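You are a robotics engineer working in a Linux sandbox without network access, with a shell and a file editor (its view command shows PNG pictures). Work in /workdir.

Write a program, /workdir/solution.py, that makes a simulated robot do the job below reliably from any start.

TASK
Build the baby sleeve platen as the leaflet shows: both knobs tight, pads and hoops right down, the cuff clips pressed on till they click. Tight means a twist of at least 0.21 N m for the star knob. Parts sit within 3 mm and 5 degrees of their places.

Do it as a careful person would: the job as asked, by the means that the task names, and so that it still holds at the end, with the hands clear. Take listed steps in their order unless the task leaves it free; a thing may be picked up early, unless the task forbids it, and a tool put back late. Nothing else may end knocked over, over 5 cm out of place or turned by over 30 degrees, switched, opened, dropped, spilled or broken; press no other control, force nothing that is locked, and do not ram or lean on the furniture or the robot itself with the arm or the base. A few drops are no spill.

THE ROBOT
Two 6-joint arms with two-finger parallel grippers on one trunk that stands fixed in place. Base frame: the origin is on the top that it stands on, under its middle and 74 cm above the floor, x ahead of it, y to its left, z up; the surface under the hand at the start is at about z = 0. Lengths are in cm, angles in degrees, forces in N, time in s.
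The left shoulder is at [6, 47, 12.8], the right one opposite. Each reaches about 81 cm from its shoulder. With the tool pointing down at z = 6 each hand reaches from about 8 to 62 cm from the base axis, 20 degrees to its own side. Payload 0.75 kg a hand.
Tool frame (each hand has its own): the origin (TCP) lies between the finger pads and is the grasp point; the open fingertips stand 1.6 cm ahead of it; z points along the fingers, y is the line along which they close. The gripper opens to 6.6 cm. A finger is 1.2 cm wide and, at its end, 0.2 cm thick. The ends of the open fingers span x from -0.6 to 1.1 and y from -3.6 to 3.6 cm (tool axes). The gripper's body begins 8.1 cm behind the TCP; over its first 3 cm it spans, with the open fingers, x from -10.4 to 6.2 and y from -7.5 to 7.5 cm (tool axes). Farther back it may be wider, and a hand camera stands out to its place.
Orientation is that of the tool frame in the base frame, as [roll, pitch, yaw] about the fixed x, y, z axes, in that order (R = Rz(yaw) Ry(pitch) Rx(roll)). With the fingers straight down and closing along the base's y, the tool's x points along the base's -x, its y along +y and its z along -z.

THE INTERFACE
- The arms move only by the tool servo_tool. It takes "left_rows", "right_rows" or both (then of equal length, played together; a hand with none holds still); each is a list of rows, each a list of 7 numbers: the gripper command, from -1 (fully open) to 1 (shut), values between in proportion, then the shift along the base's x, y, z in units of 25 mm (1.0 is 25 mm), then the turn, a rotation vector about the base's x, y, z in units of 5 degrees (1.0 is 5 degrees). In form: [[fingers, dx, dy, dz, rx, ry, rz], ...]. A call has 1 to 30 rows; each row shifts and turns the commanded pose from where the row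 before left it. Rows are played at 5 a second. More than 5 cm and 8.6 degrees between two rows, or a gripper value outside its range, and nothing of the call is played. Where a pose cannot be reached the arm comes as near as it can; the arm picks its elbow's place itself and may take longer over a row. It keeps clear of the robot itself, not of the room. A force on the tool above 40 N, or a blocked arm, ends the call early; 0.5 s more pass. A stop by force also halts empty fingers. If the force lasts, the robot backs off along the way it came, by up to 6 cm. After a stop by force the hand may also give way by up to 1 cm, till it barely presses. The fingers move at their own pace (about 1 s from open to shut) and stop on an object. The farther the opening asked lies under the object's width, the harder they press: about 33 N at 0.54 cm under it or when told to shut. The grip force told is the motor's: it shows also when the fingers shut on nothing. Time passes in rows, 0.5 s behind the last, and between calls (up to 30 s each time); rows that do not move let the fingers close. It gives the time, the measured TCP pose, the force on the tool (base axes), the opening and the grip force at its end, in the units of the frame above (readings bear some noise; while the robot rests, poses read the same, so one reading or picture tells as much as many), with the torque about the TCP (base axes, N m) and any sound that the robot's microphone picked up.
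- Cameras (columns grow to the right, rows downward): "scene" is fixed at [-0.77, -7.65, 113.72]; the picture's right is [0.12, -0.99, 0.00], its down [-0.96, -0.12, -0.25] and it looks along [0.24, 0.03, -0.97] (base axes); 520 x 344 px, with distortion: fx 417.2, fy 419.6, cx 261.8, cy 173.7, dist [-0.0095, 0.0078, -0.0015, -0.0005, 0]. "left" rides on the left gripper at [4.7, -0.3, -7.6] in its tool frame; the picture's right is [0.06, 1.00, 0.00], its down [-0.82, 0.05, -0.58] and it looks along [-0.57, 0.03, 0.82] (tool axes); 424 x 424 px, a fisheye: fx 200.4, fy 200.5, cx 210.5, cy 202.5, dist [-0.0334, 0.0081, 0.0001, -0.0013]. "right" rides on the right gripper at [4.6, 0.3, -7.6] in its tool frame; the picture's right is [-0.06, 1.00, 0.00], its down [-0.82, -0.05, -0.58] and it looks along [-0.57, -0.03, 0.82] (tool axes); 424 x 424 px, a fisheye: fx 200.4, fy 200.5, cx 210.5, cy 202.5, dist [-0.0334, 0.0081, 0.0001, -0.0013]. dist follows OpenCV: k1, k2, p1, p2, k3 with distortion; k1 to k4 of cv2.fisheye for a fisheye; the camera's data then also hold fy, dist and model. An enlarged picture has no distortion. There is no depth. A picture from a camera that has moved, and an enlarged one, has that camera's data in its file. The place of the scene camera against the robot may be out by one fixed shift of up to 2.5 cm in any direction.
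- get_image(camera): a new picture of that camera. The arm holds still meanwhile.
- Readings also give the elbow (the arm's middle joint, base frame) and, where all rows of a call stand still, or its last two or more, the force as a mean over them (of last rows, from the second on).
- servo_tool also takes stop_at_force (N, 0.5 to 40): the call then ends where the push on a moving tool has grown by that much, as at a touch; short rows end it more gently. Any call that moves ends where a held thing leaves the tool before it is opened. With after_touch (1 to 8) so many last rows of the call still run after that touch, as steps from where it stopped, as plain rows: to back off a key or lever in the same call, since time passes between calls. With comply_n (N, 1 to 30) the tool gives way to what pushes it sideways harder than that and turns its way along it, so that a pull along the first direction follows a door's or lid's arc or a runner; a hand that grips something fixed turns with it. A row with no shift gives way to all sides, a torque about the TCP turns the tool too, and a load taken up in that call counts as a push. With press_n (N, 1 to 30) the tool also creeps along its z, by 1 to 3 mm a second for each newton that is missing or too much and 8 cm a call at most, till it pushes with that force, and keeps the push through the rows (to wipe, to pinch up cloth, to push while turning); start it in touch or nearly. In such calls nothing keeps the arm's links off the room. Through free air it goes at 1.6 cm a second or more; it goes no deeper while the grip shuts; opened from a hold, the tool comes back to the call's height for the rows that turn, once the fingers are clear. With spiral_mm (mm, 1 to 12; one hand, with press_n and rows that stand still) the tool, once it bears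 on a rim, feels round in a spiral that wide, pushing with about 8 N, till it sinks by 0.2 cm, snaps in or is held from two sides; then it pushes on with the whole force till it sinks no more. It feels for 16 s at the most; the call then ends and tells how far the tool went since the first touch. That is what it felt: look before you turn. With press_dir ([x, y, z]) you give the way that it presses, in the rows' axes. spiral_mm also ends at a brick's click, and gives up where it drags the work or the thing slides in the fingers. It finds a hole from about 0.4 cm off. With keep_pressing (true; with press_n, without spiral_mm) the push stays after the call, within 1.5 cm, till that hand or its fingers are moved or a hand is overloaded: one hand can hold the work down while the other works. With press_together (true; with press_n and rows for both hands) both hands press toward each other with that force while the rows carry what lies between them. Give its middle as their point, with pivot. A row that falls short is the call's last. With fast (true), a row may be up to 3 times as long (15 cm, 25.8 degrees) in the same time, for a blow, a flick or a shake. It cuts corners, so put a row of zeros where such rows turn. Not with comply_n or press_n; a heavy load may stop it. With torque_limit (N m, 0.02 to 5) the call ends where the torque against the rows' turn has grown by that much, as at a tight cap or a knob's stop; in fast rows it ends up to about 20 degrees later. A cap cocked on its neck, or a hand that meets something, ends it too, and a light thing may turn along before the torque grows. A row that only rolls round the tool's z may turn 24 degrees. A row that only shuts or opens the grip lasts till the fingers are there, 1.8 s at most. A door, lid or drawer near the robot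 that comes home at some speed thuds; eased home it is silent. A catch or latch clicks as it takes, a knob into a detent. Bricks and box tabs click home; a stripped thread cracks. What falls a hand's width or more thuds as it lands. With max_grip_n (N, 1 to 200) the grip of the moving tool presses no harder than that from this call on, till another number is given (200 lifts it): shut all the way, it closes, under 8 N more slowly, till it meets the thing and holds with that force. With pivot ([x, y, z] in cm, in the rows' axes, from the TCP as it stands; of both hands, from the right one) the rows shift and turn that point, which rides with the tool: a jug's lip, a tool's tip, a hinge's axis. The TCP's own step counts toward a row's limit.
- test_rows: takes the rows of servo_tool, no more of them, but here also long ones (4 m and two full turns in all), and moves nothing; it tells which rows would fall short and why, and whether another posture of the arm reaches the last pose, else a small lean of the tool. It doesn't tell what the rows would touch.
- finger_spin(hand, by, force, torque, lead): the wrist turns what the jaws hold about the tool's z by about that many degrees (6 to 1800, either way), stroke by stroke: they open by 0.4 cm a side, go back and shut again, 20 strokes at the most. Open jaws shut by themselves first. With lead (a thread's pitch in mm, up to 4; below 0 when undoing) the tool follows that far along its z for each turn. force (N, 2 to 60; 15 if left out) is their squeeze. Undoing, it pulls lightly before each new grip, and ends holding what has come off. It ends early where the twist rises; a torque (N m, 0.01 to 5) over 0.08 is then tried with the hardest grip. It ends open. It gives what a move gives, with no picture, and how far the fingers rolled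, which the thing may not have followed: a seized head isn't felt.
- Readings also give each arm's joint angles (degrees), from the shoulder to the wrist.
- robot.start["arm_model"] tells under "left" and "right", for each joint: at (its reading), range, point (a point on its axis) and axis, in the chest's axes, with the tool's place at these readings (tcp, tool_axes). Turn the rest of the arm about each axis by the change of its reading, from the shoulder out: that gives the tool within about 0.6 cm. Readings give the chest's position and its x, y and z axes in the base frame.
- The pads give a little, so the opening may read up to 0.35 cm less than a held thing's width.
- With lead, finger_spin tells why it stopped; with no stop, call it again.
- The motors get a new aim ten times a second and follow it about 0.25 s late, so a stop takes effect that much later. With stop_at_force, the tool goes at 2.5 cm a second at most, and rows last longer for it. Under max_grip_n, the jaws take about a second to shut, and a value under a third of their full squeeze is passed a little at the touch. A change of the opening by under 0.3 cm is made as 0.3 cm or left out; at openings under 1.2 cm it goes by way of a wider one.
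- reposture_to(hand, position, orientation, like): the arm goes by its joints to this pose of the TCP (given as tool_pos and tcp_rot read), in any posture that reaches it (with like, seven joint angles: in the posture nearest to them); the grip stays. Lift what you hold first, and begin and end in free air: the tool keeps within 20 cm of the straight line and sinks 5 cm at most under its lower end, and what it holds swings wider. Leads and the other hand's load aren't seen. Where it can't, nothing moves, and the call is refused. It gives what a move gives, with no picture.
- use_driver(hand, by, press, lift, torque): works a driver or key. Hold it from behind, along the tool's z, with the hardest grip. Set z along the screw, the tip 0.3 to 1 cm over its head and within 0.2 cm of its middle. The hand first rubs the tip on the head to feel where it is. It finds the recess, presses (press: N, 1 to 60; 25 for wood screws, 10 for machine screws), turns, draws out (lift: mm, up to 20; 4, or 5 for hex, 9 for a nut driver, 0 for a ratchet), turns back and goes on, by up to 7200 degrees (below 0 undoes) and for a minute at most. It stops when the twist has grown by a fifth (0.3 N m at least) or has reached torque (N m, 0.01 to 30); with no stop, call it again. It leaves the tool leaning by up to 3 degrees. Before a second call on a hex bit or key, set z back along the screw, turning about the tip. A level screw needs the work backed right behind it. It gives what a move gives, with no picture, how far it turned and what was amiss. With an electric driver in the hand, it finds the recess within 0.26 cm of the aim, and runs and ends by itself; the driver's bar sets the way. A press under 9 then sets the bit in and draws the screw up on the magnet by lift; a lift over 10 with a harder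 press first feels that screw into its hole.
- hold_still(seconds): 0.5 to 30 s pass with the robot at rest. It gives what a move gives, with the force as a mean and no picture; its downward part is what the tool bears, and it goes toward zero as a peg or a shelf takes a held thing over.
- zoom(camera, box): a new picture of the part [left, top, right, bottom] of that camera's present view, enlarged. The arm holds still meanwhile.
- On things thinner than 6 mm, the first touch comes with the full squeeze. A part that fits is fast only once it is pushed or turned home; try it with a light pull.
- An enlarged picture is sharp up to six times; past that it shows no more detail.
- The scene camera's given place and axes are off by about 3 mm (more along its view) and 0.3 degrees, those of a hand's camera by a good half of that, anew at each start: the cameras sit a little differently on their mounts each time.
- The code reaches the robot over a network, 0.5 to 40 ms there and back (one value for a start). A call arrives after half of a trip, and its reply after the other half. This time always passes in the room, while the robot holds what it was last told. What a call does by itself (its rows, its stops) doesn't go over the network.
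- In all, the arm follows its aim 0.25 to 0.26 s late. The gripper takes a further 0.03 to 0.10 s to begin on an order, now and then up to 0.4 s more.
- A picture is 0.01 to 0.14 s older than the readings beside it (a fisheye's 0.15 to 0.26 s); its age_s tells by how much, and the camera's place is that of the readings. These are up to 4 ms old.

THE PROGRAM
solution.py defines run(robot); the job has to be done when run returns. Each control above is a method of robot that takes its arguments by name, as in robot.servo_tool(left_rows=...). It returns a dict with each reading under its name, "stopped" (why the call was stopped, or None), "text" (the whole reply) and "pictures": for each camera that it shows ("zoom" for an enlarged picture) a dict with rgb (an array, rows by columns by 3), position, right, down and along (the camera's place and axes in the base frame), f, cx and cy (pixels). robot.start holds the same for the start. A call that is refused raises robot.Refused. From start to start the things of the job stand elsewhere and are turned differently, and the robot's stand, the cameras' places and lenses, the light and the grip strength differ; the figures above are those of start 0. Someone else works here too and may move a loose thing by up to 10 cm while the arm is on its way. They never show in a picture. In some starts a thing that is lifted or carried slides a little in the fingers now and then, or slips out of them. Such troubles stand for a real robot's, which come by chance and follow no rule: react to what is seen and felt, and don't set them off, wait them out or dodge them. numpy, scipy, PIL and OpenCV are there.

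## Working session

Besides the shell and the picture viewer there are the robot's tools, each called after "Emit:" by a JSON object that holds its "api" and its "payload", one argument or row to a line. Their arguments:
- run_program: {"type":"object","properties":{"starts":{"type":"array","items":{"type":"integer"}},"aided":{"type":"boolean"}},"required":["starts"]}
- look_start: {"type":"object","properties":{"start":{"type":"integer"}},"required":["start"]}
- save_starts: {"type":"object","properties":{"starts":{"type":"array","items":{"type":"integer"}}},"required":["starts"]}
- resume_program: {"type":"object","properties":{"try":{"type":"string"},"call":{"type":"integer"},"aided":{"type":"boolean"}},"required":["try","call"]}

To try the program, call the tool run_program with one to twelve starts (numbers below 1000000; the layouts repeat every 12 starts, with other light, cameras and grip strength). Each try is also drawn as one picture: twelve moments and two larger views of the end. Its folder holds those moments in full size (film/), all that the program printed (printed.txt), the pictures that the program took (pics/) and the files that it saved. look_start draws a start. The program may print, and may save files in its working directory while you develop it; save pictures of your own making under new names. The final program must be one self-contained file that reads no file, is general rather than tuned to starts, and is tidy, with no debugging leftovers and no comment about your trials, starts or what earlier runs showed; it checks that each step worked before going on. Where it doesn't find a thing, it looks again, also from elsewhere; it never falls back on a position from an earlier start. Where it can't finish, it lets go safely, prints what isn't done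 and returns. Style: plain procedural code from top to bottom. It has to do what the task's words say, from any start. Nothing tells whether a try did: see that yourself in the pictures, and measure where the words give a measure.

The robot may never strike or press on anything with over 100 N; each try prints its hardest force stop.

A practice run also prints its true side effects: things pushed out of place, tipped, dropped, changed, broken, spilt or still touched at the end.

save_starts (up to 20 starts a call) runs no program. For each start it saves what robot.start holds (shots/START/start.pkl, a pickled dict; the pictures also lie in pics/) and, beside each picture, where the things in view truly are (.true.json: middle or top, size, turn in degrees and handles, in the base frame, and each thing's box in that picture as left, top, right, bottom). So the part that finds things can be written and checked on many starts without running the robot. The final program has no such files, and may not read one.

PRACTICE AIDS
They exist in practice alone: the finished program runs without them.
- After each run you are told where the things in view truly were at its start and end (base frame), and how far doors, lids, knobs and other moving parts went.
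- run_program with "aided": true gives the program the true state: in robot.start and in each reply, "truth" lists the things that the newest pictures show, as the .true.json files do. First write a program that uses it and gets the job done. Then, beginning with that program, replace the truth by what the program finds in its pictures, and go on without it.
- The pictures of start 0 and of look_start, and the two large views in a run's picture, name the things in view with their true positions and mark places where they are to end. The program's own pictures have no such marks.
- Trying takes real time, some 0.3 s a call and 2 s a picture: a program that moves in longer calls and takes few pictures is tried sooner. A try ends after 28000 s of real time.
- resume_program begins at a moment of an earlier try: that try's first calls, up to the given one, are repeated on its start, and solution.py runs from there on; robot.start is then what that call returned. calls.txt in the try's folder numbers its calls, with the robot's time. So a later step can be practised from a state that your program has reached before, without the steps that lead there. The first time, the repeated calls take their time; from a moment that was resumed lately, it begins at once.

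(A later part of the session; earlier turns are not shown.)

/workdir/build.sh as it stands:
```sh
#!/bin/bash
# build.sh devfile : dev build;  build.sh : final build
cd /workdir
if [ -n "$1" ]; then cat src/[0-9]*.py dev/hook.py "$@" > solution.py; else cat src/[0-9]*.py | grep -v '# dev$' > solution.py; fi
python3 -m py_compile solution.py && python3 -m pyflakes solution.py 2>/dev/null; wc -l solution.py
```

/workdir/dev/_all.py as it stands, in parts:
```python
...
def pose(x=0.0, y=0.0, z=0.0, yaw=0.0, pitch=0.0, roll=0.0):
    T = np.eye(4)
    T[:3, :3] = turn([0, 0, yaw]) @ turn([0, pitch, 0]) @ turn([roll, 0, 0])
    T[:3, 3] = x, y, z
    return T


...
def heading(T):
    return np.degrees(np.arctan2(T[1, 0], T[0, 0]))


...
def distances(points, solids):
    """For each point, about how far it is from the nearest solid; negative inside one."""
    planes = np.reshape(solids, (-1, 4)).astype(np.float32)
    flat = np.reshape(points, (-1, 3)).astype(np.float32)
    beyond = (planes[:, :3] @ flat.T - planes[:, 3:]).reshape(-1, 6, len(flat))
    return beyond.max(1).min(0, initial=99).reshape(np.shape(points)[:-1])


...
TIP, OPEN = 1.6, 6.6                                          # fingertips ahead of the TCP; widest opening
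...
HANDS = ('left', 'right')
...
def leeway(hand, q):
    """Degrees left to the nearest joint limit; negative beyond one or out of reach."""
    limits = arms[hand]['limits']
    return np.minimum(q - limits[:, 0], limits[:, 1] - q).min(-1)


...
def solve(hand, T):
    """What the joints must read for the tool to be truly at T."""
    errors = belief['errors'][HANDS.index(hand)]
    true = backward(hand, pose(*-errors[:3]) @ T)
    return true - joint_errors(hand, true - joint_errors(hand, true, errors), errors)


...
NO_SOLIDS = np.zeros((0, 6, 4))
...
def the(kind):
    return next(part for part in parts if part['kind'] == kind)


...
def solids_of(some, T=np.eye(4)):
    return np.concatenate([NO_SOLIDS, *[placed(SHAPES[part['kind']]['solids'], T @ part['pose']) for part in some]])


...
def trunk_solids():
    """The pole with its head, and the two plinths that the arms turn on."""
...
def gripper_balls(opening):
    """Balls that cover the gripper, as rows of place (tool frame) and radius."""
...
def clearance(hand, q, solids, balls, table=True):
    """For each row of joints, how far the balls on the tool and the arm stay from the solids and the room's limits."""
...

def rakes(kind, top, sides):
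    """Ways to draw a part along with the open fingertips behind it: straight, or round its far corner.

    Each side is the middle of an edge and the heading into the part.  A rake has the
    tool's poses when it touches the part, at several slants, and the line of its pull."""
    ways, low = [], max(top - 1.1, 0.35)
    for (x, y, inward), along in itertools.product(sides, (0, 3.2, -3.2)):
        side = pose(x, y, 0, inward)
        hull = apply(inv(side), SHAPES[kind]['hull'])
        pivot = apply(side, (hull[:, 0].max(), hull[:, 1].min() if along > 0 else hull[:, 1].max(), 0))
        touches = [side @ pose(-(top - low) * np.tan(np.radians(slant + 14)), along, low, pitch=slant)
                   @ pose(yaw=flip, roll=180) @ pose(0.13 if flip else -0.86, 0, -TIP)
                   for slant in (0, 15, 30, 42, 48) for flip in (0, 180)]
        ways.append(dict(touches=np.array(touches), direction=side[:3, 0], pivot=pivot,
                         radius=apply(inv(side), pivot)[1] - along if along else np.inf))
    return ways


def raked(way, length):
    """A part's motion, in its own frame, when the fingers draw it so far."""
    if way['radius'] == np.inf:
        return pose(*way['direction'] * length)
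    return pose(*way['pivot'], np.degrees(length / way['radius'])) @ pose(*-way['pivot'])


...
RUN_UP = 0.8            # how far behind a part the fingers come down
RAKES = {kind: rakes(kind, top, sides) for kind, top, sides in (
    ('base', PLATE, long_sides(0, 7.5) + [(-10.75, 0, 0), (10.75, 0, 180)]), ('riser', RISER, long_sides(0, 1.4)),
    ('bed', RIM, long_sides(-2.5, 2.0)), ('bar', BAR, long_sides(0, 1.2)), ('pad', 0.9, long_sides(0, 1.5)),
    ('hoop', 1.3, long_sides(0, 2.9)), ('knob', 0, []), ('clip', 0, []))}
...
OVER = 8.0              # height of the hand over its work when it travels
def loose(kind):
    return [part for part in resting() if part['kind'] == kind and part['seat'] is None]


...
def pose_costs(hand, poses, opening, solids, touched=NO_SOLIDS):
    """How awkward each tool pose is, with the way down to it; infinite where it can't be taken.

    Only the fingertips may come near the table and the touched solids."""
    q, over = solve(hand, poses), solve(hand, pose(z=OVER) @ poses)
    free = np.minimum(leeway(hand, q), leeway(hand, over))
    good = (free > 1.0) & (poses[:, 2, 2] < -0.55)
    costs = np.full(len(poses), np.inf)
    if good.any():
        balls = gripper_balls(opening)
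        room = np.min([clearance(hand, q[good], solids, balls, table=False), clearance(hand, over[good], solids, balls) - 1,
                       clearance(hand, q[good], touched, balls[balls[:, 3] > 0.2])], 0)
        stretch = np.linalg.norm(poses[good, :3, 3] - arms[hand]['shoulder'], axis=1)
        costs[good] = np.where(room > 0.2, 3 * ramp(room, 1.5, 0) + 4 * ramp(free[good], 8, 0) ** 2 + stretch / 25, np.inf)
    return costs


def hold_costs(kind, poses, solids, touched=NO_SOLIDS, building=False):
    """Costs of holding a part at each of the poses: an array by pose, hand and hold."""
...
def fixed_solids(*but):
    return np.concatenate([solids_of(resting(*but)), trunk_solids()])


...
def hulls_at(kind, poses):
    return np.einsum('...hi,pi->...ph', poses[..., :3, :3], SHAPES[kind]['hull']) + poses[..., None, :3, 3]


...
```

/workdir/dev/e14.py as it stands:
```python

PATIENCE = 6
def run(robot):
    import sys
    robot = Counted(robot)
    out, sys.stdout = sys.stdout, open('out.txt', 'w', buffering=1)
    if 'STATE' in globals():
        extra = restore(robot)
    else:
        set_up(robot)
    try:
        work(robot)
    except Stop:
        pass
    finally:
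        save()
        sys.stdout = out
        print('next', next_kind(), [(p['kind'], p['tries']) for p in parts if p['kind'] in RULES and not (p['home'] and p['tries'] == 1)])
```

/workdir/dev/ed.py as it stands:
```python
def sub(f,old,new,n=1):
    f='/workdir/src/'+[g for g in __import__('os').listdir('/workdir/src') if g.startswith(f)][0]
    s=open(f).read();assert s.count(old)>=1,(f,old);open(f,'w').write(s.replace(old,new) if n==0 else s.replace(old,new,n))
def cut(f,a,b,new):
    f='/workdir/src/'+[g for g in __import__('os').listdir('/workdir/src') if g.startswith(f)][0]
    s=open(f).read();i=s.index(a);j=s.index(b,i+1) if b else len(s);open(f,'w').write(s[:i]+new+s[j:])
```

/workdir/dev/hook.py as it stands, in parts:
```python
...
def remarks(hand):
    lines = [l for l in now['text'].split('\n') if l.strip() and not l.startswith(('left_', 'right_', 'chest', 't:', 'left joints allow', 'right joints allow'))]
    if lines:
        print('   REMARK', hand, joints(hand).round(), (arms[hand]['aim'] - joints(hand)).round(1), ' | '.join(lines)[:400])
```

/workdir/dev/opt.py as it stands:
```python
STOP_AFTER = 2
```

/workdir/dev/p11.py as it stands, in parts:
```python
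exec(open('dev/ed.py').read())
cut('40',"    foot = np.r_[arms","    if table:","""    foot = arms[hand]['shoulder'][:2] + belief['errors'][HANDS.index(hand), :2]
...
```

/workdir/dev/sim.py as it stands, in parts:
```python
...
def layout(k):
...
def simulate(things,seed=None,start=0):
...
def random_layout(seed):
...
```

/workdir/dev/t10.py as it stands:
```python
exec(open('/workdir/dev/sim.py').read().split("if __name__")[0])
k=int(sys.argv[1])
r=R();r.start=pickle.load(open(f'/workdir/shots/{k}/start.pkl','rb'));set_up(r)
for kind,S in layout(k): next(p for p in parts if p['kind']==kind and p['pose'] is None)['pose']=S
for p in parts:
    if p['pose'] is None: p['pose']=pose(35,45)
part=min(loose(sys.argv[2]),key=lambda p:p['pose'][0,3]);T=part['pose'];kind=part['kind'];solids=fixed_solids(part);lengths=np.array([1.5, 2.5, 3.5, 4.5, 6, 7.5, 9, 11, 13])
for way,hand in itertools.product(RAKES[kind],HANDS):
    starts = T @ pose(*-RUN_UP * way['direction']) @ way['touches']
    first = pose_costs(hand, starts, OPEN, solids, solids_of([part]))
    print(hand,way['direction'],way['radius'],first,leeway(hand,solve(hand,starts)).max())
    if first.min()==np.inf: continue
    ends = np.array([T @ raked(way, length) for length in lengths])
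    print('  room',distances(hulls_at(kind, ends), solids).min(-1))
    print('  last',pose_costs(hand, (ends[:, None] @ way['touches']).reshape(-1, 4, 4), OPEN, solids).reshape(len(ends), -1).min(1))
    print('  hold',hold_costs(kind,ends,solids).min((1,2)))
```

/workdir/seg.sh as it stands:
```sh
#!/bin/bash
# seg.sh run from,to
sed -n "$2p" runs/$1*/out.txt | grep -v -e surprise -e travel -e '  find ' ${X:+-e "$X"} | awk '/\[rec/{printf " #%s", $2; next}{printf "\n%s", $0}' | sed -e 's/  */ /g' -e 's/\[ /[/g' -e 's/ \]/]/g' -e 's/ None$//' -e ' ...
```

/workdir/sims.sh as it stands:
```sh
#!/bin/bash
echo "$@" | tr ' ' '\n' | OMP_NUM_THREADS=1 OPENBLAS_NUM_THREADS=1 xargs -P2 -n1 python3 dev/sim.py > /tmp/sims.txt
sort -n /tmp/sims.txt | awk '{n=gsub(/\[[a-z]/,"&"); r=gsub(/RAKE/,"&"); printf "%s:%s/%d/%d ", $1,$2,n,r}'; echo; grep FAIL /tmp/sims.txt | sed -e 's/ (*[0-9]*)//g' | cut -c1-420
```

```bash
cd /workdir; sed -i 's/^k=int(sys.argv\[1\])/k0=int(sys.argv[1]);k=k0%12/; s/^for kind,S in layout(k)/if k0>11: belief["errors"]=np.random.default_rng(k0).normal(size=(2,13))*DOUBT*np.r_[1,1,1,.7,.7,.7,1,1,1,.5,.5,.5,.5];print(belief["errors"])\nfor kind,S in layout(k)/' dev/t10.py; python3 dev/t10.py 24 riser | grep -v -e '^left' | cut -c1-150;  python3 dev/t10.py 0 riser | grep -v -e '^left' | cut -c1-150; timeout 540 ./sims.sh $(seq 1000 1029)
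```

```text
[[ 0.4  0.1 -0.5 -0.2 -0.4 -0.2  1.2 -2.6  1.9 -0.3 -0.   0.2  0.2]
 [-0.2  0.5  0.1 -0.8  0.  -0.9  0.9 -2.7  1.  -0.4  0.3  0.1  0.3]]
right [0. 1. 0.] inf [inf inf inf inf inf inf inf inf inf inf] 0.837388837541738
right [0. 1. 0.] -12.7 [inf inf inf inf inf inf inf inf inf inf] -3.122289955555601
right [0. 1. 0.] 12.7 [inf inf inf inf inf inf inf inf inf inf] 5.723445029502727
right [ 0. -1.  0.] inf [inf inf inf inf inf inf inf inf inf inf] -18.062841273881546
right [ 0. -1.  0.] -12.7 [inf inf inf inf inf inf inf inf inf inf] -15.024784035954752
right [ 0. -1.  0.] 12.7 [inf inf inf inf inf inf inf inf inf inf] -20.323898478318384
right [0. 1. 0.] inf [inf inf inf inf inf inf inf inf inf inf] 0.8485505377864939
right [0. 1. 0.] -12.7 [inf inf inf inf inf inf inf inf inf inf] -2.9686165381932597
right [0. 1. 0.] 12.7 [inf inf inf inf inf inf inf inf inf inf] 5.550670833197401
right [ 0. -1.  0.] inf [inf inf inf inf inf inf inf inf inf inf] -17.745289640719392
right [ 0. -1.  0.] -12.7 [inf inf inf inf inf inf inf inf inf inf] -14.876392372059229
right [ 0. -1.  0.] 12.7 [inf inf inf inf inf inf inf inf inf inf] -19.895005936819487
1000:OK/9/1 1001:OK/4/0 1002:OK/6/1 1003:OK/4/1 1004:OK/3/0 1005:OK/5/0 1006:OK/7/2 1007:OK/5/2 1008:OK/4/0 1009:OK/4/0 1010:OK/5/0 1011:OK/4/0 1012:OK/3/1 1013:OK/4/1 1014:OK/7/1 1015:OK/4/1 1016:OK/7/1 1017:OK/6/0 1018:OK/6/1 1019:OK/3/0 1020:OK/6/0 1021:OK/10/2 1022:FAIL/1/0 1023:OK/4/1 1024:OK/5/1 1025:OK/5/0 1026:OK/7/1 1027:OK/5/1 1028:OK/9/2 1029:OK/7/1 
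1022 FAIL 4s riserR4 riserL6 bedR6 STUCK bed [array([ 8.3, 28.3])]
```

```bash
cd /workdir; cat > dev/t13.py <<'EOF'
exec(open('/workdir/dev/sim.py').read().split("if __name__")[0])
k=int(sys.argv[1])
print(simulate(random_layout(k) if k>=1000 else layout(k%12),None if k<12 else k,k%12))
part=min(loose(sys.argv[2]),key=lambda p:p['pose'][0,3]);T=part['pose'];kind=part['kind'];solids=fixed_solids(part);lengths=np.array([1.5, 2.5, 3.5, 4.5, 6, 7.5, 9, 11, 13])
print(T[:2,3],heading(T),the('base')['pose'][:2,3],heading(the('base')['pose']))
for way,hand in itertools.product(RAKES[kind],HANDS):
    starts = T @ pose(*-RUN_UP * way['direction']) @ way['touches'];q=solve(hand,starts);ok=leeway(hand,q)>0
    if not ok.any(): continue
    B=gripper_balls(OPEN)
    print(hand,way['direction'],way['radius'],np.nonzero(ok)[0],'lee',leeway(hand,q)[ok],leeway(hand,solve(hand,pose(z=OVER)@starts))[ok],'none',clearance(hand,q[ok],NO_SOLIDS,B,False),'trunk',clearance(hand,q[ok],trunk_solids(),B,False),'all',clearance(hand,q[ok],solids,B,False),'touch',clearance(hand,q[ok],solids_of([part]),B[B[:,3]>.2]))
    ends = np.array([T @ raked(way, length) for length in lengths])
    print('  room',distances(hulls_at(kind, ends), solids).min(-1),'hold',hold_costs(kind,ends,solids).min((1,2)))
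EOF
python3 dev/t13.py 24 riser; python3 dev/t13.py 1022 bed
```

```text
(False, ['[bed r 24,-39 (13)]', '[pad r 33,-27 (14)]', 'RAKE base l 7.5@0 [  5.7  -7.  -40.2](9)', 'riserL4', 'STUCK riser [array([  1.6, -26.8])]'], 41.637543818000005)
[  1.6 -26.8] -70.0 [26.2 -8.9] 53.83940688335352
right [0. 1. 0.] inf [9] lee [0.8] [0.8] none [2.4] trunk [2.4] all [2.4] touch [0.6]
  room [0.5 0.8 1.2 1.3 0.4 0.  0.  0.  0. ] hold [inf inf inf inf 4.3 2.2 1.2 1.2 1.1]
right [0. 1. 0.] 12.7 [6 7 8 9] lee [2.2 3.4 4.8 5.7] [2.2 3.4 4.8 5.7] none [ 0.  -0.3 -0.6 -0.3] trunk [ 0.  -0.3 -0.6 -0.3] all [ 0.  -0.3 -0.6 -0.3] touch [ 0.  -0.3 -0.6 -0.3]
  room [0.6 1.1 1.4 0.9 0.3 0.2 1.3 4.  3.8] hold [inf inf 7.2 4.5 2.  1.3 1.2 1.3 1.4]
(False, ['riserR4', 'riserL6', 'bedR6', 'STUCK bed [array([ 8.3, 28.3])]'], 4.232380564)
[ 8.3 28.3] 27.395513682722346 [24.4  1.7] -97.21432462117868
left [ 0. -1.  0.] -13.8 [7 9] lee [1.3 1.8] [1.3 1.8] none [1.3 0.9] trunk [1.3 0.9] all [1.3 0.9] touch [1. 0.]
  room [ 4.3  4.8  6.   5.6  3.8  3.6  2.8 -0.4 -0.4] hold [3.  1.9 1.2 1.2 1.3 1.3 1.5 1.9 2.3]
```

```bash
cd /workdir; cat > dev/p12.py <<'EOF'
exec(open('dev/ed.py').read())
sub('60',"itertools.product(sides, (0, 3.2, -3.2))","itertools.product(sides, (0,) + offsets + tuple(-np.array(offsets)))")
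sub('60',"def rakes(kind, top, sides):","def rakes(kind, top, sides, offsets):")
sub('60',"    Each side is the middle of an edge and the heading into the part.  A rake has the\n    tool's poses when it touches the part, at several slants, and the line of its pull.","    Each side is the middle of an edge and the heading into the part; the fingers turn the part\n    when they are offset from there.  A rake has the tool's poses when it touches the part,\n    at several slants, and the line of its pull.")
sub('60',"RAKES = {kind: rakes(kind, top, sides) for kind","RAKES = {kind: rakes(kind, top, sides, (3.2,) if kind == 'base' else (1.8, 3.2)) for kind")
sub('60',"good = (free > 1.0)","good = (free > 0.4)")
EOF
python3 dev/p12.py; timeout 500 ./sims.sh 24 1022 0 4 36 48; echo -n > dev/opt.py; ./build.sh dev/opt.py dev/e14.py
```

```text
0:OK/5/2 4:OK/5/2 24:OK/5/2 36:OK/5/2 48:OK/4/2 1022:OK/4/1 
2343 solution.py
```

Emit:
{"api": "run_program", "payload": {
  "starts": [12,13,16],
  "aided": true
}}

```text
start 12: the program ran to its end; ended at 1409 s after 1072 calls; force stops 1, the hardest at 41 N; side effects: none; picture: runs/039_start12/film.png
truly, at the start (base frame, cm): platen base middle [20.5, -1.9, 3.2], turned 94.0 degrees; bed riser middle [28.1, 26.2, 1.5], turned -87.0 degrees; sleeve bed middle [18.5, 25.5, 0.8], turned -81.0 degrees; bed pad middle [44.2, 3.2, 0.5], turned -171.0 degrees; small hoop middle [44.4, 30.7, 0.7], turned 171.0 degrees; bed riser middle [1.6, -26.8, 1.5], turned -70.0 degrees; sleeve bed middle [23.1, -33.6, 0.8], turned -85.0 degrees; bed pad middle [34.9, -15.5, 0.5], turned -100.0 degrees; small hoop middle [38.7, -35.5, 0.7], turned 175.0 degrees; bridge bar middle [42.7, -18.2, 0.5], turned -180.0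 degrees; cuff clip middle [34.6, 42.1, 0.8], turned -172.0 degrees; star knob middle [46.5, 46.5, 1.2], turned -146.0 degrees; cuff clip middle [38.8, -48.4, 0.8], turned -112.0 degrees; star knob middle [44.9, -48.5, 1.2], turned -3.0 degrees; folded teal shirt middle [36.2, 89.7, 6.5], turned -90.0 degrees
truly, at the end (base frame, cm): platen base middle [25.2, -1.3, 3.2], turned 72.0 degrees; sleeve bed middle [28.4, -5.8, 4.8], turned 71.0 degrees; bed pad middle [44.2, 3.2, 0.5], turned -171.0 degrees; small hoop middle [44.4, 30.7, 0.7], turned 171.0 degrees; bed riser middle [21.1, 0.2, 2.5], turned 73.0 degrees; sleeve bed middle [20.0, -3.2, 4.8], turned 73.0 degrees; bed pad middle [34.9, -15.5, 0.5], turned -100.0 degrees; small hoop middle [38.7, -35.5, 0.7], turned 175.0 degrees; bridge bar middle [27.8, 6.6, 4.9], turned 72.0 degrees; cuff clip middle [34.6, 42.1, 0.8], turned -172.0 degrees; star knob middle [8.8, -4.0, 1.2], turned 52.0 degrees; cuff clip middle [38.8, -48.4, 0.8], turned -112.0 degrees; star knob middle [23.4, 7.9, 7.1], turned 63.0 degrees; leaflet middle [65.3, -0.6, 13.3], turned -87.0 degrees
next knob [('hoop', 0), ('hoop', 0), ('pad', 0), ('pad', 0), ('knob', 1), ('knob', 1), ('clip', 0), ('clip', 0)]

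start 13: the program ran to its end; ended at 2347 s after 1756 calls; force stops 0; side effects: none; picture: runs/039_start13/film.png
truly, at the start (base frame, cm): platen base middle [20.4, 7.0, 3.2], turned 40.0 degrees; bed riser middle [30.4, 33.6, 1.5], turned -103.0 degrees; sleeve bed middle [11.1, 29.4, 0.8], turned 175.0 degrees; bed pad middle [39.2, 15.0, 0.5], turned -90.0 degrees; small hoop middle [43.1, 33.4, 0.7], turned -129.0 degrees; bed riser middle [28.2, -17.7, 1.5], turned -66.0 degrees; sleeve bed middle [11.4, -26.4, 0.8], turned 122.0 degrees; bed pad middle [37.0, -3.4, 0.5], turned -91.0 degrees; small hoop middle [41.3, -23.0, 0.7], turned 93.0 degrees; bridge bar middle [45.5, 0.8, 0.5], turned 163.0 degrees; cuff clip middle [21.4, 50.2, 0.8], turned 50.0 degrees; star knob middle [42.4, 47.5, 1.2], turned -125.0 degrees; cuff clip middle [28.1, -34.9, 0.8], turned 79.0 degrees; star knob middle [49.5, -36.8, 1.2], turned -111.0 degrees; leaflet middle [63.1, 10.3, 13.3], turned -90.0 degrees
truly, at the end (base frame, cm): platen base middle [21.4, 8.8, 3.2], turned 40.0 degrees; bed riser middle [18.8, 12.4, 2.5], turned 40.0 degrees; sleeve bed middle [15.9, 10.2, 4.8], turned 40.0 degrees; bed pad middle [18.3, 0.5, 5.7], turned 39.0 degrees; small hoop middle [12.5, 7.4, 5.1], turned 40.0 degrees; bed riser middle [24.5, 5.5, 2.5], turned 40.0 degrees; sleeve bed middle [21.7, 3.2, 4.8], turned 40.0 degrees; bed pad middle [12.5, 7.4, 5.7], turned -140.0 degrees; small hoop middle [18.3, 0.5, 5.1], turned -141.0 degrees; bridge bar middle [27.8, 14.0, 4.9], turned 40.0 degrees; cuff clip middle [22.0, 15.2, 5.8], turned 39.0 degrees; star knob middle [24.8, 17.5, 6.6], turned -102.0 degrees; cuff clip middle [27.8, 8.3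, 5.8], turned 39.0 degrees; star knob middle [30.6, 10.6, 6.6], turned -30.0 degrees; leaflet middle [63.1, 10.3, 13.3], turned -90.0 degrees
next None []

start 16: the program ran to its end; ended at 2149 s after 1534 calls; force stops 0; side effects: none; picture: runs/039_start16/film.png
truly, at the start (base frame, cm): platen base middle [23.4, 5.0, 3.2], turned -86.0 degrees; bed riser middle [46.5, 32.6, 1.5], turned -106.0 degrees; sleeve bed middle [3.3, 22.7, 0.8], turned 114.0 degrees; bed pad middle [48.6, 12.5, 0.5], turned -97.0 degrees; small hoop middle [29.4, 34.6, 0.7], turned -102.0 degrees; bed riser middle [29.2, -22.9, 1.5], turned -85.0 degrees; sleeve bed middle [9.3, -28.1, 0.8], turned -52.0 degrees; bed pad middle [45.6, -15.2, 0.5], turned 86.0 degrees; small hoop middle [36.1, -20.9, 0.7], turned -91.0 degrees; bridge bar middle [38.5, 16.5, 0.5], turned -178.0 degrees; cuff clip middle [25.2, 48.1, 0.8], turned 64.0 degrees; star knob middle [41.7, 46.6, 1.2], turned 174.0 degrees; cuff clip middle [25.2, -41.6, 0.8], turned 157.0 degrees; star knob middle [60.3, -28.0, 1.2], turned -18.0 degrees; leaflet middle [65.1, 3.5, 13.3], turned -92.0 degrees
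truly, at the end (base frame, cm): platen base middle [23.4, 5.0, 3.2], turned -86.0 degrees; bed riser middle [19.0, 4.5, 2.5], turned -86.0 degrees; sleeve bed middle [27.7, 8.6, 4.8], turned -86.0 degrees; bed pad middle [18.4, 12.5, 5.7], turned 94.0 degrees; small hoop middle [18.4, 12.5, 5.1], turned 94.0 degrees; sleeve bed middle [18.7, 8.1, 4.8], turned -86.0 degrees; bed pad middle [27.4, 13.0, 5.7], turned 94.0 degrees; small hoop middle [27.4, 12.9, 5.1], turned -86.0 degrees; bridge bar middle [23.9, -3.3, 4.9], turned 94.0 degrees; cuff clip middle [28.3, 0.7, 5.8], turned 94.0 degrees; star knob middle [28.5, -2.9, 6.5], turned 52.0 degrees; cuff clip middle [19.2, 0.2, 5.8], turned -86.0 degrees; star knob middle [19.5, -3.5, 6.6], turned -96.0 degrees; leaflet middle [65.1, 3.5, 13.3], turned -92.0 degrees
next None []
```

```bash
cd /workdir; cat > ev.sh <<'EOF'
#!/bin/bash
# ev.sh run : events of runs
for d in runs/$1*/; do echo "== $d"; grep -n -e PLAN -e Trying -e Traceback -e Error -e 'Not done' -e REMARK ${A:+-e "$A"} $d/out.txt | grep -v -e 'heard: snap' -e 'torque against' | sed -e 's/  */ /g' -e 's/\[ /[/g' -e 's/(the readings.*//' -e 's/PLAN //' -e 's/ True .* t / t/' -e 's/ False / >/' -e 's/ None / /' -e 's/hand out of reach, approached as far as the arm can//' -e 's/left/L/; s/right/R/' | cut -c1-${W:-130} | awk '/REMARK/{if(++n>2)next} !/REMARK/{n=0} {printf "%s; ", $0} /Trying|REMARK/{printf "\n"}'; echo; done
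EOF
./ev.sh 039
```

```text
== runs/039_start12/
119:bed R 7 >[21. -39. 0.] 12.3 t 76.6; 163:base L rake [23.3 -7.9 0. ] 8.6 t 120.5; 210:riser R rake [3.9 -25.3 0. ] 10.9 t 168.1; 255:riser L 0 t207.7; 362:riser R 9 t377.2; 472:bed R 7 t518.6; 598:bed L 9 t656.9; 699:bar R 0 t801.8; 800:knob L 0 t941.4; 823:Trying again: the knob is not where it was; 
828:knob L 20 t962.4; 889:Trying again: can't make out the knob on its stud; 
922:knob L 2 >[24. 36. 0.] 16.9 t 1098.0; 935:Trying again: the knob is not where it was; 
968:knob R 20 t1129.6; 1018: REMARK R [71. 43. 47. 2. 89. 41.] [0. 0.4 0.4 0.1 -0.6 0. ] stops so far: 1, the hardest at 41 N | stopped in row 1 (right h; 
1019: REMARK R [71. 44. 47. 2. 89. 41.] [0.1 -0.1 0.1 -0.1 -0. 0.1] stops so far: 1, the hardest at 41 N; 
1099:Trying again: can't make out the knob on its stud; 
1103: REMARK R [68. 48. 44. 0. 95. -120.] [3.7 -3.1 5.8 1.3 -8.6 -0.4] stops so far: 1, the hardest at 41 N; 
1104: REMARK R [68. 57. 18. 1. 115. -120.] [3.3 -12.3 32.1 0.9 -29. -0.3] stops so far: 1, the hardest at 41 N; 
1115:knob L 10 t1326.4; 1117: REMARK R [1. -19. 99. -1. 101. 1.] [67.1 75.8 -82.2 2. 14.6 -120.2] stops so far: 1, the hardest at 41 N; 
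1118: REMARK L [-0. -4. 75. 0. 110. -0.] [0.1 0.4 -0.1 0.1 -0. -0. ] stops so far: 1, the hardest at 41 N; 
1131:Trying again: the knob is not where it was; 
1135: REMARK L [-55. 41. 51. 1. 86. -39.] [-0.3 0.5 -0.3 -0.1 0.6 -0. ] stops so far: 1, the hardest at 41 N; 
1136: REMARK L [-55. 42. 40. 1. 95. -39.] [-0.3 -0.9 11.4 -0.1 -9.3 0. ] stops so far: 1, the hardest at 41 N; 
1225:knob L 2 >[24. 36. 0.] 19.0 t 1393.4; 1227: REMARK R [1. -19. 98. -1. 102. 1.] [48.9 14.5 -0.5 3.6 -12.6 -127. ] stops so far: 1, the hardest at 41 N; 
1228: REMARK L [-0. -19. 100. 0. 101. 1.] [-0.2 0.5 0. 0.1 -0.2 -0. ] stops so far: 1, the hardest at 41 N; 
1241:Trying again: the knob is not where it was; 

== runs/039_start13/
142:riser L 7 >[24. 36. 0.] 12.3 t 91.9; 191:pad L 7 >[27. 48. 0.] 13.6 t 136.2; 237:base L rake [25.6 12.6 0. ] 8.9 t 179.7; 285:base L rake [25. 12.3 0. ] 8.3 t 237.1; 331:base L rake [25.1 12.4 0. ] 8.2 t 286.9; 377:base L rake [25.1 12.4 0. ] 8.2 t 337.5; 423:base L rake [25.1 12.4 0. ] 8.2 t 387.9; 469:base L rake [25.1 12.4 0. ] 8.2 t 436.8; 515:base L rake [25.1 12.4 0. ] 8.2 t 487.6; 561:bed R rake [15.2 -23.3 0. ] 5.1 t 541.4; 606:riser L 7 t587.4; 715:riser R 0 t709.7; 827:bed L 7 t814.0; 950:bed R 7 t958.4; 1053:bar L 9 t1061.9; 1152:knob L 0 t1158.2; 1247: REMARK L [-56. 6. 111. -4. 64. 162.] [0.8 -0.7 1.3 -1.5 -1.6 -284.5] stopped in row 29 (left hand): the torque grew by the a; 
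1279:knob R 18 >[39. 12. 0.] 18.6 t 1398.2; 1329:knob L 0 t1444.1; 1425: REMARK L [-54. 20. 90. -4. 71. 164.] [0.6 -0.8 1.6 -1.3 -2. -283.5] stopped in row 29 (left hand): the torque grew by the am; 
1457:pad L 8 t1694.9; 1548:pad L 9 t1793.6; 1637:hoop L 2 t1868.4; 1726:hoop R 2 t1954.7; 1816:clip L 23 >[27. 36. 0.] 14.4 t 2045.0; 1863:clip L 0 t2087.1; 1957:clip R 11 >[36. 0. 0.] 16.5 t 2197.8; 1986:Trying again: the hand can't get to the clip; 
1991:clip R 23 >[36. 0. 0.] 16.6 t 2220.5; 2042:clip L 0 t2259.6; 
== runs/039_start16/
119:bed L rake [9.3 27.6 0. ] 15.9 t 81.8; 168:bed L 16 >[51. 48. 0.] 15.3 t 131.3; 218:bed R rake [11.8 -24.5 0. ] 7.2 t 173.8; 261:riser R 7 t213.1; 368:riser L 2 t331.9; 381:Trying again: the riser is not where it was; 
392:riser L 16 t350.6; 500:bed L 0 t488.2; 601:bed R 13 >[15. -24. 0.] 26.4 t 583.4; 649:bed R 11 t622.4; 775:bar L 7 t766.8; 877:knob L 0 t866.2; 969: REMARK L [-67. 43. 54. 1. 82. -124.] [-0. 0.2 -0.4 0.1 0.5 3.9] stopped in row 3 (left hand): the held thing left the tool; t; 
972: REMARK L [-66. 46. 45. -2. 90. -5.] [-0.9 -4.8 8.3 2.5 -7.6 -119.2] stopped in row 25 (left hand): the torque grew by the amo; 
1004:knob R 0 t1166.3; 1098: REMARK R [74. 26. 83. -2. 74. 86.] [-0. -2.4 3.3 -0.8 -3.8 -206.6] stopped in row 13 (right hand): the torque grew by the am; 
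1130:pad L 7 t1475.2; 1225:pad R 4 t1567.8; 1317:hoop L 7 t1677.3; 1406:hoop R 4 t1764.4; 1497:clip L 11 >[27. 36. 0.] 14.1 t 1849.5; 1548:clip L 0 t1895.8; 1644:clip R 27 >[27. -46.2 0.8] 27.3 t 1983.5; 1691:clip R 23 >[27. -45. 0.] 16.8 t 2028.7; 1738:clip R 0 t2063.8; 
```

```bash
cd /workdir; X=orient ./seg.sh 039_start12 828,892; echo; X=orient ./seg.sh 039_start12 985,1102 | cut -c1-125
```

```text
PLAN knob left 20 True [8.2 4.5 5.4] 3.7 t 962.4 #220 #221
 measure knob [-0.03 0.02 -0.26 0.14 0.18 -1.35] 0.75 129 #222
 steered [-0.04 -0.11 0.13] [-0.4 -0. 0.] #223 #224
 measure knob [-0.05 0.04 -0.14 0.28 0.26 -0.12] 0.79 136 #225
 steered [0.03 0.06 -0.06] [0.2 -0.3 0.2] #226 #227
 measure knob [-0.02 0.02 -0.02 0.55 0.08 0.21] 0.84 144 #228
 closed in [0.03 0.06 -0.06 0.14 -0.49 -0.07]
 width 2.75 33.0
 load knob [-0.03 0.17 0.05 0.22 -0.46 -0.27] 0.86 128 SLIPPED #229
 MARK 21 knob held call 704
 view (array([2.4, -1.9]), (0.05)) #230 #231
 load knob [-0.09 0.01 0.37 -0.11 1.93 -1.32] 0.88 106 SLIPPED #232 #233
 support 6 [-0. -0.01 -0.01 0.02 -0.1 0.15] 0.8 683 [0.01 0.01 0.02 0.08 0.13 0.09] #234
 support 1 [0.02 0.03 0.03 0.09 -0.12 -0.5] 0.87 155 [0.01 0.01 0.03 0.11 0.16 0.12]
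 steered [0.19 0.07 0.16] [0. -0.3 -0.]
 load knob [-0. -0. 0.01 -0.02 0.17 -0.37] 0.89 128 #235 #236
 support 1 [0.02 0.05 0.02 0.01 -0.05 -0.02] 0.63 98 [0.02 0.01 0.03 0.13 0.2 0.11]
 steered [-0.08 -0.01 -0.09] [-0.2 0.2 -0.2]
 entered [0.01 0.02 -0.21] [-0.4, 0.3, 0.2]
 lower [-0.04 -0.04 0.04 -0.04 0.09 -0.43] [-0.7, -0.3, 4.1]
 load knob [0.01 -0. -0. 0.14 -0.21 -0.36] 0.9 130 #237 #238
 support 1 [-0.02 0. 0.03 -0.02 -0.01 -0.03] 0.65 94 [0.02 0.01 0.03 0.15 0.19 0.1]
 state [[-0.01, 0.06, 0.57]] [0.5 -0.1 -0.4]
 MARK 22 knob on call 730
 stroke 168.0 [21.38 4.6 8.75] [3.3, -7.7, -8.3] [-0.29, -0.09, 0.08] False #239
 knob [-0.11 0.07 -0.01 -0.25 0.06 -0.85] 0.33 56 [20.97 4.62 5.8]
Trying again: can't make out the knob on its stud
 TRUE star knob [23.4, 5.6, 7.1] -178.0 0 [6.0, 8.3]
 TRUE star knob [44.9, -48.5, 1.2] -3.0 0 [0.0, 2.3]
 MARK 23 knob call 736

 #258
 steered [-0.01 -0.05 -0.07] [0.1 0.2 0.1] #259 #260
 measure knob [-0. 0. 0.02 0.39 0.06 0.21] 0.83 143 #261
 closed in [0.03 -0.06 -0. 0.02 0.4 -0.09]
 width 2.74 33.2
 load knob [-0.02 -0.01 0.04 0.12 -0.37 0.14] 0.9 131 #262
 MARK 25 knob held call 890
 view (array([0., 0.]), (0.04)) #263 #264
 load knob [-0.01 -0.02 0.05 0.09 -0.12 0.21] 0.87 114 #265 #266
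 support 6 [0.01 -0.01 0.06 0.21 0.23 0.2] 0.69 549 [0.01 0.01 0.02 0.14 0.13 0.1] #267
 support 1 [-0. 0.02 -0. 0.13 0. -0.55] 0.7 112 [0.01 0.01 0.04 0.15 0.16 0.15]
 steered [0.22 0.01 0.51] [0.9 0.4 -0.5]
 load knob [-0.01 -0.01 0.04 0.16 0.16 0.29] 0.9 131 #268 #269
 support 1 [-0.04 -0.02 -0.01 -0. -0.06 0.03] 0.73 93 [0.02 0.02 0.05 0.22 0.2 0.12]
 REMARK right [71. 43. 47. 2. 89. 41.] [0. 0.4 0.4 0.1 -0.6 0.] stops so far: 1, the hardest at 41 N | stopped in row 1 (righ
 REMARK right [71. 44. 47. 2. 89. 41.] [0.1 -0.1 0.1 -0.1 -0. 0.1] stops so far: 1, the hardest at 41 N
 steered [0.22 0.12 0.58] [0.2 -0.1 0.1]
 REMARK right [71. 44. 47. 2. 89. 41.] [0. 0.3 0.6 0.2 -0.2 0.] stops so far: 1, the hardest at 41 N
 REMARK right [71. 44. 47. 2. 89. 41.] [0.1 0.3 0.6 0. -0.2 -0.] stops so far: 1, the hardest at 41 N
 REMARK right [71. 44. 46. 2. 89. 41.] [0.1 0.3 0.6 0.1 -0.2 -0.1] stops so far: 1, the hardest at 41 N
 REMARK right [71. 44. 46. 2. 90. 41.] [0.3 0.1 0.9 -0.4 -0.4 -0.] stops so far: 1, the hardest at 41 N
 REMARK right [71. 44. 46. 2. 90. 41.] [0. -0. 1.2 0.2 -0.7 -0.1] stops so far: 1, the hardest at 41 N
 REMARK right [71. 44. 46. 2. 90. 41.] [0.1 0.1 1. 0. -0.4 0.] stops so far: 1, the hardest at 41 N
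 REMARK right [71. 44. 46. 2. 89. 41.] [0.1 0.1 0.9 -0.1 -0.3 0.] stops so far: 1, the hardest at 41 N
 entered [0.25 0.21 0.89] [-0.6, -2.9, 13.7]
 REMARK right [71. 43. 49. 2. 87. 41.] [-0.1 2.7 -1.7 0.6 1.9 -0.1] stops so far: 1, the hardest at 41 N
 lower [0.21 0.16 1.4 1.06 -0.58 0.04] [0.7, -1.0, 6.3]
 REMARK right [71. 43. 49. 2. 87. 41.] [0.3 0.2 0.7 0.3 0. 0.1] stops so far: 1, the hardest at 41 N
 lower [0.2 0.16 1.38 1.02 -0.71 0.05] [0.3, -2.0, 12.1]
 load knob [0.46 0.03 -0.91 -0.11 -16.82 -0.01] 0.58 76 SLIPPED #270 #271
 support 1 [0.02 0. 0.01 0.01 -0.05 -0.01] 0.65 86 [0.02 0.02 0.04 0.23 0.19 0.11]
 state [[-0.27, 0.5, 3.01]] [17. 6.3 0.3]
 REMARK right [71. 43. 45. 2. 91. 41.] [0.3 0.6 4.9 0.2 -4.1 0.1] stops so far: 1, the hardest at 41 N
 view (array([4.5, -5.]), (0.06))
 REMARK right [61. 53. 28. 10. 114. 34.] [9.6 -9.9 16.8 -8.5 -22.4 6.7] stops so far: 1, the hardest at 41 N #272 #273
 load knob [-0.14 -0.04 0.11 0.89 16.71 -3.19] 0.9 129 SLIPPED #274 #275
 support 6 [-0. 0.01 -0.02 -0.11 -0.08 -0.1] 0.75 748 [0.01 0.01 0.01 0.12 0.12 0.07] #276
 support 1 [0. -0.04 0. 0.03 -0.04 -0.08] 0.63 118 [0.01 0.01 0.03 0.19 0.21 0.08]
 REMARK right [68. 45. 46. 1. 91. 44.] [-7. 9.1 -18.5 9.4 23.3 -9.5] stops so far: 1, the hardest at 41 N
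 REMARK right [68. 44. 47. 0. 89. 44.] [-0. -0. -0.6 0.3 1.8 -0.7] stops so far: 1, the hardest at 41 N
 REMARK right [78. 46. 45. 4. 90. 44.] [-9.1 -2.7 1.5 -2.4 -0.9 -0.3] stops so far: 1, the hardest at 41 N
 REMARK right [77. 46. 46. -17. 91. 50.] [1.1 0.6 -0.4 20.5 -0.9 -5.5] stops so far: 1, the hardest at 41 N
 REMARK right [77. 46. 46. -16. 91. 51.] [0. 0.8 -0. -1.4 -0.3 -0.7] stops so far: 1, the hardest at 41 N
 REMARK right [77. 46. 46. -15. 91. 50.] [0.1 -0.2 -0.1 -0.3 -0. -0.1] stops so far: 1, the hardest at 41 N
 steered [0.06 -0.11 0.02] [-5.8 -16. -0.4]
 load knob [-0.03 -0. -0.03 -0.06 0.19 -0.49] 0.88 107 #277 #278
 support 1 [-0.04 0.03 -0.02 -0.03 0.09 0.02] 0.73 107 [0.01 0.01 0.03 0.19 0.19 0.12]
 REMARK right [71. 45. 48. 2. 88. 46.] [6.1 0.5 -2.2 -16.5 3.2 4.7] stops so far: 1, the hardest at 41 N
 REMARK right [71. 44. 49. 2. 88. 44.] [-0.3 -0.4 0. -0.3 -0. 1.5] stops so far: 1, the hardest at 41 N
 REMARK right [71. 44. 49. 2. 87. 44.] [0.2 -0.6 0.3 -0.4 0.4 0.4] stops so far: 1, the hardest at 41 N
 REMARK right [71. 44. 48. 2. 88. 44.] [-0.1 -0.1 0.3 -0. -0.4 0.1] stops so far: 1, the hardest at 41 N
 steered [-0.04 0.04 0.08] [0.1 0.5 0.3]
 REMARK right [71. 44. 48. 2. 88. 44.] [-0.1 -0. 0.2 -0. -0.3 0.1] stops so far: 1, the hardest at 41 N
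 REMARK right [71. 44. 49. 3. 87. 44.] [-0.1 0.1 -0.2 -0.3 0.4 0.1] stops so far: 1, the hardest at 41 N
 REMARK right [71. 44. 49. 3. 88. 44.] [-0.1 0.1 -0.2 -0.7 -0.1 0.1] stops so far: 1, the hardest at 41 N
 REMARK right [71. 44. 49. 3. 87. 44.] [-0.1 -0. -0.1 -0.5 0.2 0.2] stops so far: 1, the hardest at 41 N
 REMARK right [71. 45. 48. 2. 88. 44.] [-0.2 -0.2 0.3 0.1 -0.1 0.1] stops so far: 1, the hardest at 41 N
 REMARK right [71. 45. 49. 2. 87. 44.] [0. -0.2 -0.3 0.1 0.2 0.1] stops so far: 1, the hardest at 41 N
 REMARK right [71. 45. 49. 2. 87. 44.] [0.1 -0.2 -0.4 -0. 0.5 -0.] stops so far: 1, the hardest at 41 N
 REMARK right [71. 45. 48. 2. 88. 44.] [0. -0.5 0.3 -0. -0.3 0.] stops so far: 1, the hardest at 41 N
 entered [0.05 0.03 0.14] [-0.8, -0.6, 0.2]
 REMARK right [71. 44. 50. 2. 86. 44.] [-0. 1.3 -2.2 0.3 2.2 0.] stops so far: 1, the hardest at 41 N
 lower [0.07 0.08 0.2 0.6 0.01 0.16] [2.0, 6.8, 3.9]
 REMARK right [71. 44. 51. 2. 85. 44.] [0.3 -0. -0.2 -0.1 0.7 0.1] stops so far: 1, the hardest at 41 N
 lower [0.06 0.08 0.2 0.7 -0.17 0.07] [1.1, 1.4, 3.8]
 REMARK right [71. 44. 51. 2. 85. 44.] [0.3 1.1 -0.8 -0.1 0.7 0.1] stops so far: 1, the hardest at 41 N
 lower [0.06 0.08 0.2 0.7 -0.17 0.07] [1.5, 0.7, 4.0]
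 REMARK right [71. 44. 51. 2. 85. 44.] [0.3 1.1 -0.9 0. 0.8 0.1] stops so far: 1, the hardest at 41 N
 lower [0.06 0.08 0.2 0.74 -0.26 0.07] [0.8, 0.7, 4.9]
 load knob [-0.02 -0. -0.04 0.13 -0.24 -0.64] 0.9 130 #279 #280
 support 1 [-0.02 0.01 -0. 0.01 0.02 -0.09] 0.75 78 [0.02 0.02 0.04 0.2 0.19 0.11]
 state [[-0.05, 0.12, 0.77]] [0.9 0.5 0.3]
 MARK 26 knob on call 953
 REMARK right [71. 47. 45. 0. 90. 168.] [-0.3 -1.8 4.5 1.5 -4.2 -123.7] stops so far: 1, the hardest at 41 N
 stroke 168.0 [21.21 4.95 7.69] [0.7, -1.9, -0.4] [0.11, 0.05, 0.06] False
 REMARK right [72. 47. 45. 0. 91. 168.] [-0.3 -2.3 5.1 1.6 -5.4 -0.2] stops so far: 1, the hardest at 41 N
 REMARK right [68. 48. 44. 1. 95. -119.] [3.7 -3.1 5.7 1.2 -8.6 287.4] stops so far: 1, the hardest at 41 N #281
 knob [-0.03 0.09 0.02 -0.12 0.1 1.16] 0.17 14 [21.18 4.95 6.05]
Trying again: can't make out the knob on its stud
 TRUE star knob [8.8, -4.0, 1.2] 52.0 180 [0.0, 2.3]
 TRUE star knob [23.5, 7.6, 7.1] 63.0 0 [5.9, 8.2]
 MARK 27 knob call 959
```

```bash
cd /workdir; sed -i "s/'left joints allow', 'right joints allow'/'left joints allow', 'right joints allow', 'stops so far'/" dev/hook.py; python3 dev/v.py 039_start12 s1.1 c4 237:1 239 281:1; grep -h '^  knob ' runs/039_*/out.txt runs/036*/out.txt | awk '{print}' | sed -e 's/  */ /g' -e 's/\[ /[/g' | cut -c6-60 | paste - - | head -50
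```

```text
 [-0.11 0.07 -0.01 -0.25 0.06 -0.85] 0.33 56 [20.97 4.6	 [-0.03 0.09 0.02 -0.12 0.1 1.16] 0.17 14 [21.18 4.95 6
 [0.04 0.02 0. 0.8 -0.72 0.31] 0.89 153 [23.5 16.8 6.13	 [-0.02 0.02 -0.08 -0.7 0.26 1.9 ] 0.89 153 [23.5 16.83
 [-0.06 -0.01 -0.01 -1.23 -0.01 -2.05] 0.88 152 [23.5 1	 [-0.04 0.03 -0.07 -1.03 -0.1 0.01] 0.88 151 [23.5 16.8
 [-0.01 -0.02 -0.08 -1.3 0.02 0.34] 0.89 153 [23.48 16.	 [-0.05 -0.01 0.02 -1.31 0.34 0.99] 0.88 151 [23.49 16.
 [-0.07 0.03 -0.14 -1.18 0.06 2.67] 0.89 153 [23.47 16.	 [0.03 0. -0.03 -0.15 -0.67 0.88] 0.92 158 [28.94 9.91 
 [0. -0.05 0.03 -1.24 0.45 -2.4 ] 0.91 157 [28.99 9.9 5	 [-0.01 -0.01 -0.04 -1.35 0.06 -0.09] 0.92 158 [28.97 1
 [0.01 -0.03 0.09 -1.54 0.07 1.38] 0.89 153 [28.91 10.0	 [-0.09 0.03 -0.09 -1.39 0.12 1.41] 0.88 152 [28.86 10.
 [-0.06 0. -0.06 -1.49 0.11 2.49] 0.91 157 [28.87 10.36	 [-0.05 -0.02 0.02 -1.02 -0.37 -1.49] 0.87 150 [28.86 1
 [0.02 0.06 0.1 -0.57 0.41 2.55] 0.83 146 [26.84 -1.92 	 [0.02 0.01 -0.09 -1.29 0.51 4.01] 0.84 145 [26.85 -1.9
 [-0.05 0.06 0.26 -1.17 0.81 -10.36] 0.89 153 [26.83 -1	 [0.07 -0.05 0.06 -1.02 0.52 0.37] 0.9 154 [26.81 -1.85
 [-0.01 0.05 -0.02 -1.35 0.86 1.05] 0.87 149 [26.82 -1.	 [-0.03 0.04 -0.13 -1.53 0.49 4.1 ] 0.89 153 [26.83 -1.
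 [0.01 0.02 0.06 -1.02 0.43 4.51] 0.85 150 [26.8 -1.85 	 [0.02 0.02 -0.06 1.07 0.09 -3.59] 0.89 153 [17.84 -2.5
 [-0. 0.07 -0.1 0.97 -0.7 -0.6 ] 0.9 155 [17.83 -2.54 5	 [0. 0.08 0.13 1.47 -0.53 0.73] 0.89 153 [17.82 -2.59 5
 [0.03 0.08 0.02 1.08 -0.75 1.62] 0.9 154 [17.83 -2.57 	 [0.02 0.2 -0.07 1.05 -0.16 4.1 ] 0.87 150 [17.86 -2.59
 [0.04 -0.06 -0.09 0.72 -1.22 -1.91] 0.88 152 [17.85 -2	 [-0.02 0.04 -0.01 1.38 -0.86 -0.41] 0.9 155 [17.82 -2.
 [0.04 0.04 -0.15 0.93 -0.16 -0.59] 0.82 141 [17.78 -13	 [0.02 0.02 -0.06 0.41 -0.79 -0.26] 0.89 153 [17.78 -13
 [0. 0.01 -0.08 0.4 -1.04 1.45] 0.87 150 [17.76 -13.62 	 [-0.01 -0.03 -0.04 0.67 -0.51 2.11] 0.9 154 [17.78 -13
 [-0.01 0.1 0.12 0.82 -0.85 -1.42] 0.89 153 [17.73 -13.	 [-0.01 0.03 -0.08 0.27 -0.48 -0.29] 0.88 152 [17.76 -1
 [0.01 0.09 0.03 0.87 -1. 0.4 ] 0.87 150 [17.76 -13.63 	 [0.03 0.12 -0.01 0.55 -0.58 3.19] 0.9 154 [17.78 -13.6
 [0.03 0.07 -0.04 1.01 -0.17 0.18] 0.88 151 [26.56 -13.	 [0.01 -0.06 -0.1 0.22 -1.53 0.18] 0.9 155 [26.49 -13.3
 [0.04 0.02 0.04 0.67 -1.12 2.13] 0.88 152 [26.52 -13.3	 [0.05 0.01 -0.09 0.73 -0.86 3.7 ] 0.9 154 [26.36 -13.4
 [0.02 0.01 0.03 0.51 -1.11 -2.15] 0.91 156 [26.34 -13.	 [0.04 0.12 -0.06 0.69 -0.59 -0.26] 0.9 154 [26.34 -13.
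 [0.01 -0. -0.1 0.62 -1.04 1.18] 0.88 151 [26.13 -13.63	 [0.01 0. 0.01 -0.12 -0.45 0.47] 0.86 151 [31.18 4.14 5
 [-0.04 -0.01 -0.01 -0.92 0.12 -1.9 ] 0.88 151 [31.2 4.	 [-0. -0.01 -0.11 -1.28 -0.22 0.41] 0.87 150 [31.1 4.42
 [0. -0.01 -0.07 -1.26 -0.04 2.56] 0.88 151 [31.12 4.42	 [-0.1 0.03 -0.15 -1.37 -0. 3.41] 0.83 142 [30.98 4.67 
 [0.06 -0.08 -0.05 -1.45 -0.06 2.16] 0.88 152 [30.99 4.	 [-0.04 0.02 0.05 -1.29 -0.12 -1.44] 0.89 153 [30.97 4.
 [-0.05 -0.02 0.07 -1.58 0.14 -0.39] 0.88 151 [30.99 4.	 [0.02 0.01 -0.02 0.52 -0.51 -0.95] 0.88 151 [30.12 -4.
 [0.03 0.01 -0.18 0.43 -1.29 0.27] 0.87 150 [29.98 -4.4	 [0.02 0.1 -0.04 0.42 -0.92 1.51] 0.88 152 [30. -4.48 5
 [0.01 -0.05 -0.12 0.65 -0.62 2.32] 0.83 142 [29.88 -4.	 [0.04 0.17 -0.07 0.52 -0.25 3.52] 0.83 143 [29.78 -4.8
 [0.01 0.06 -0.03 0.55 -0.65 -0.89] 0.84 144 [29.8 -4.8	 [0. 0.02 0.05 0.76 -0.96 -0.32] 0.77 141 [29.81 -4.76 
```

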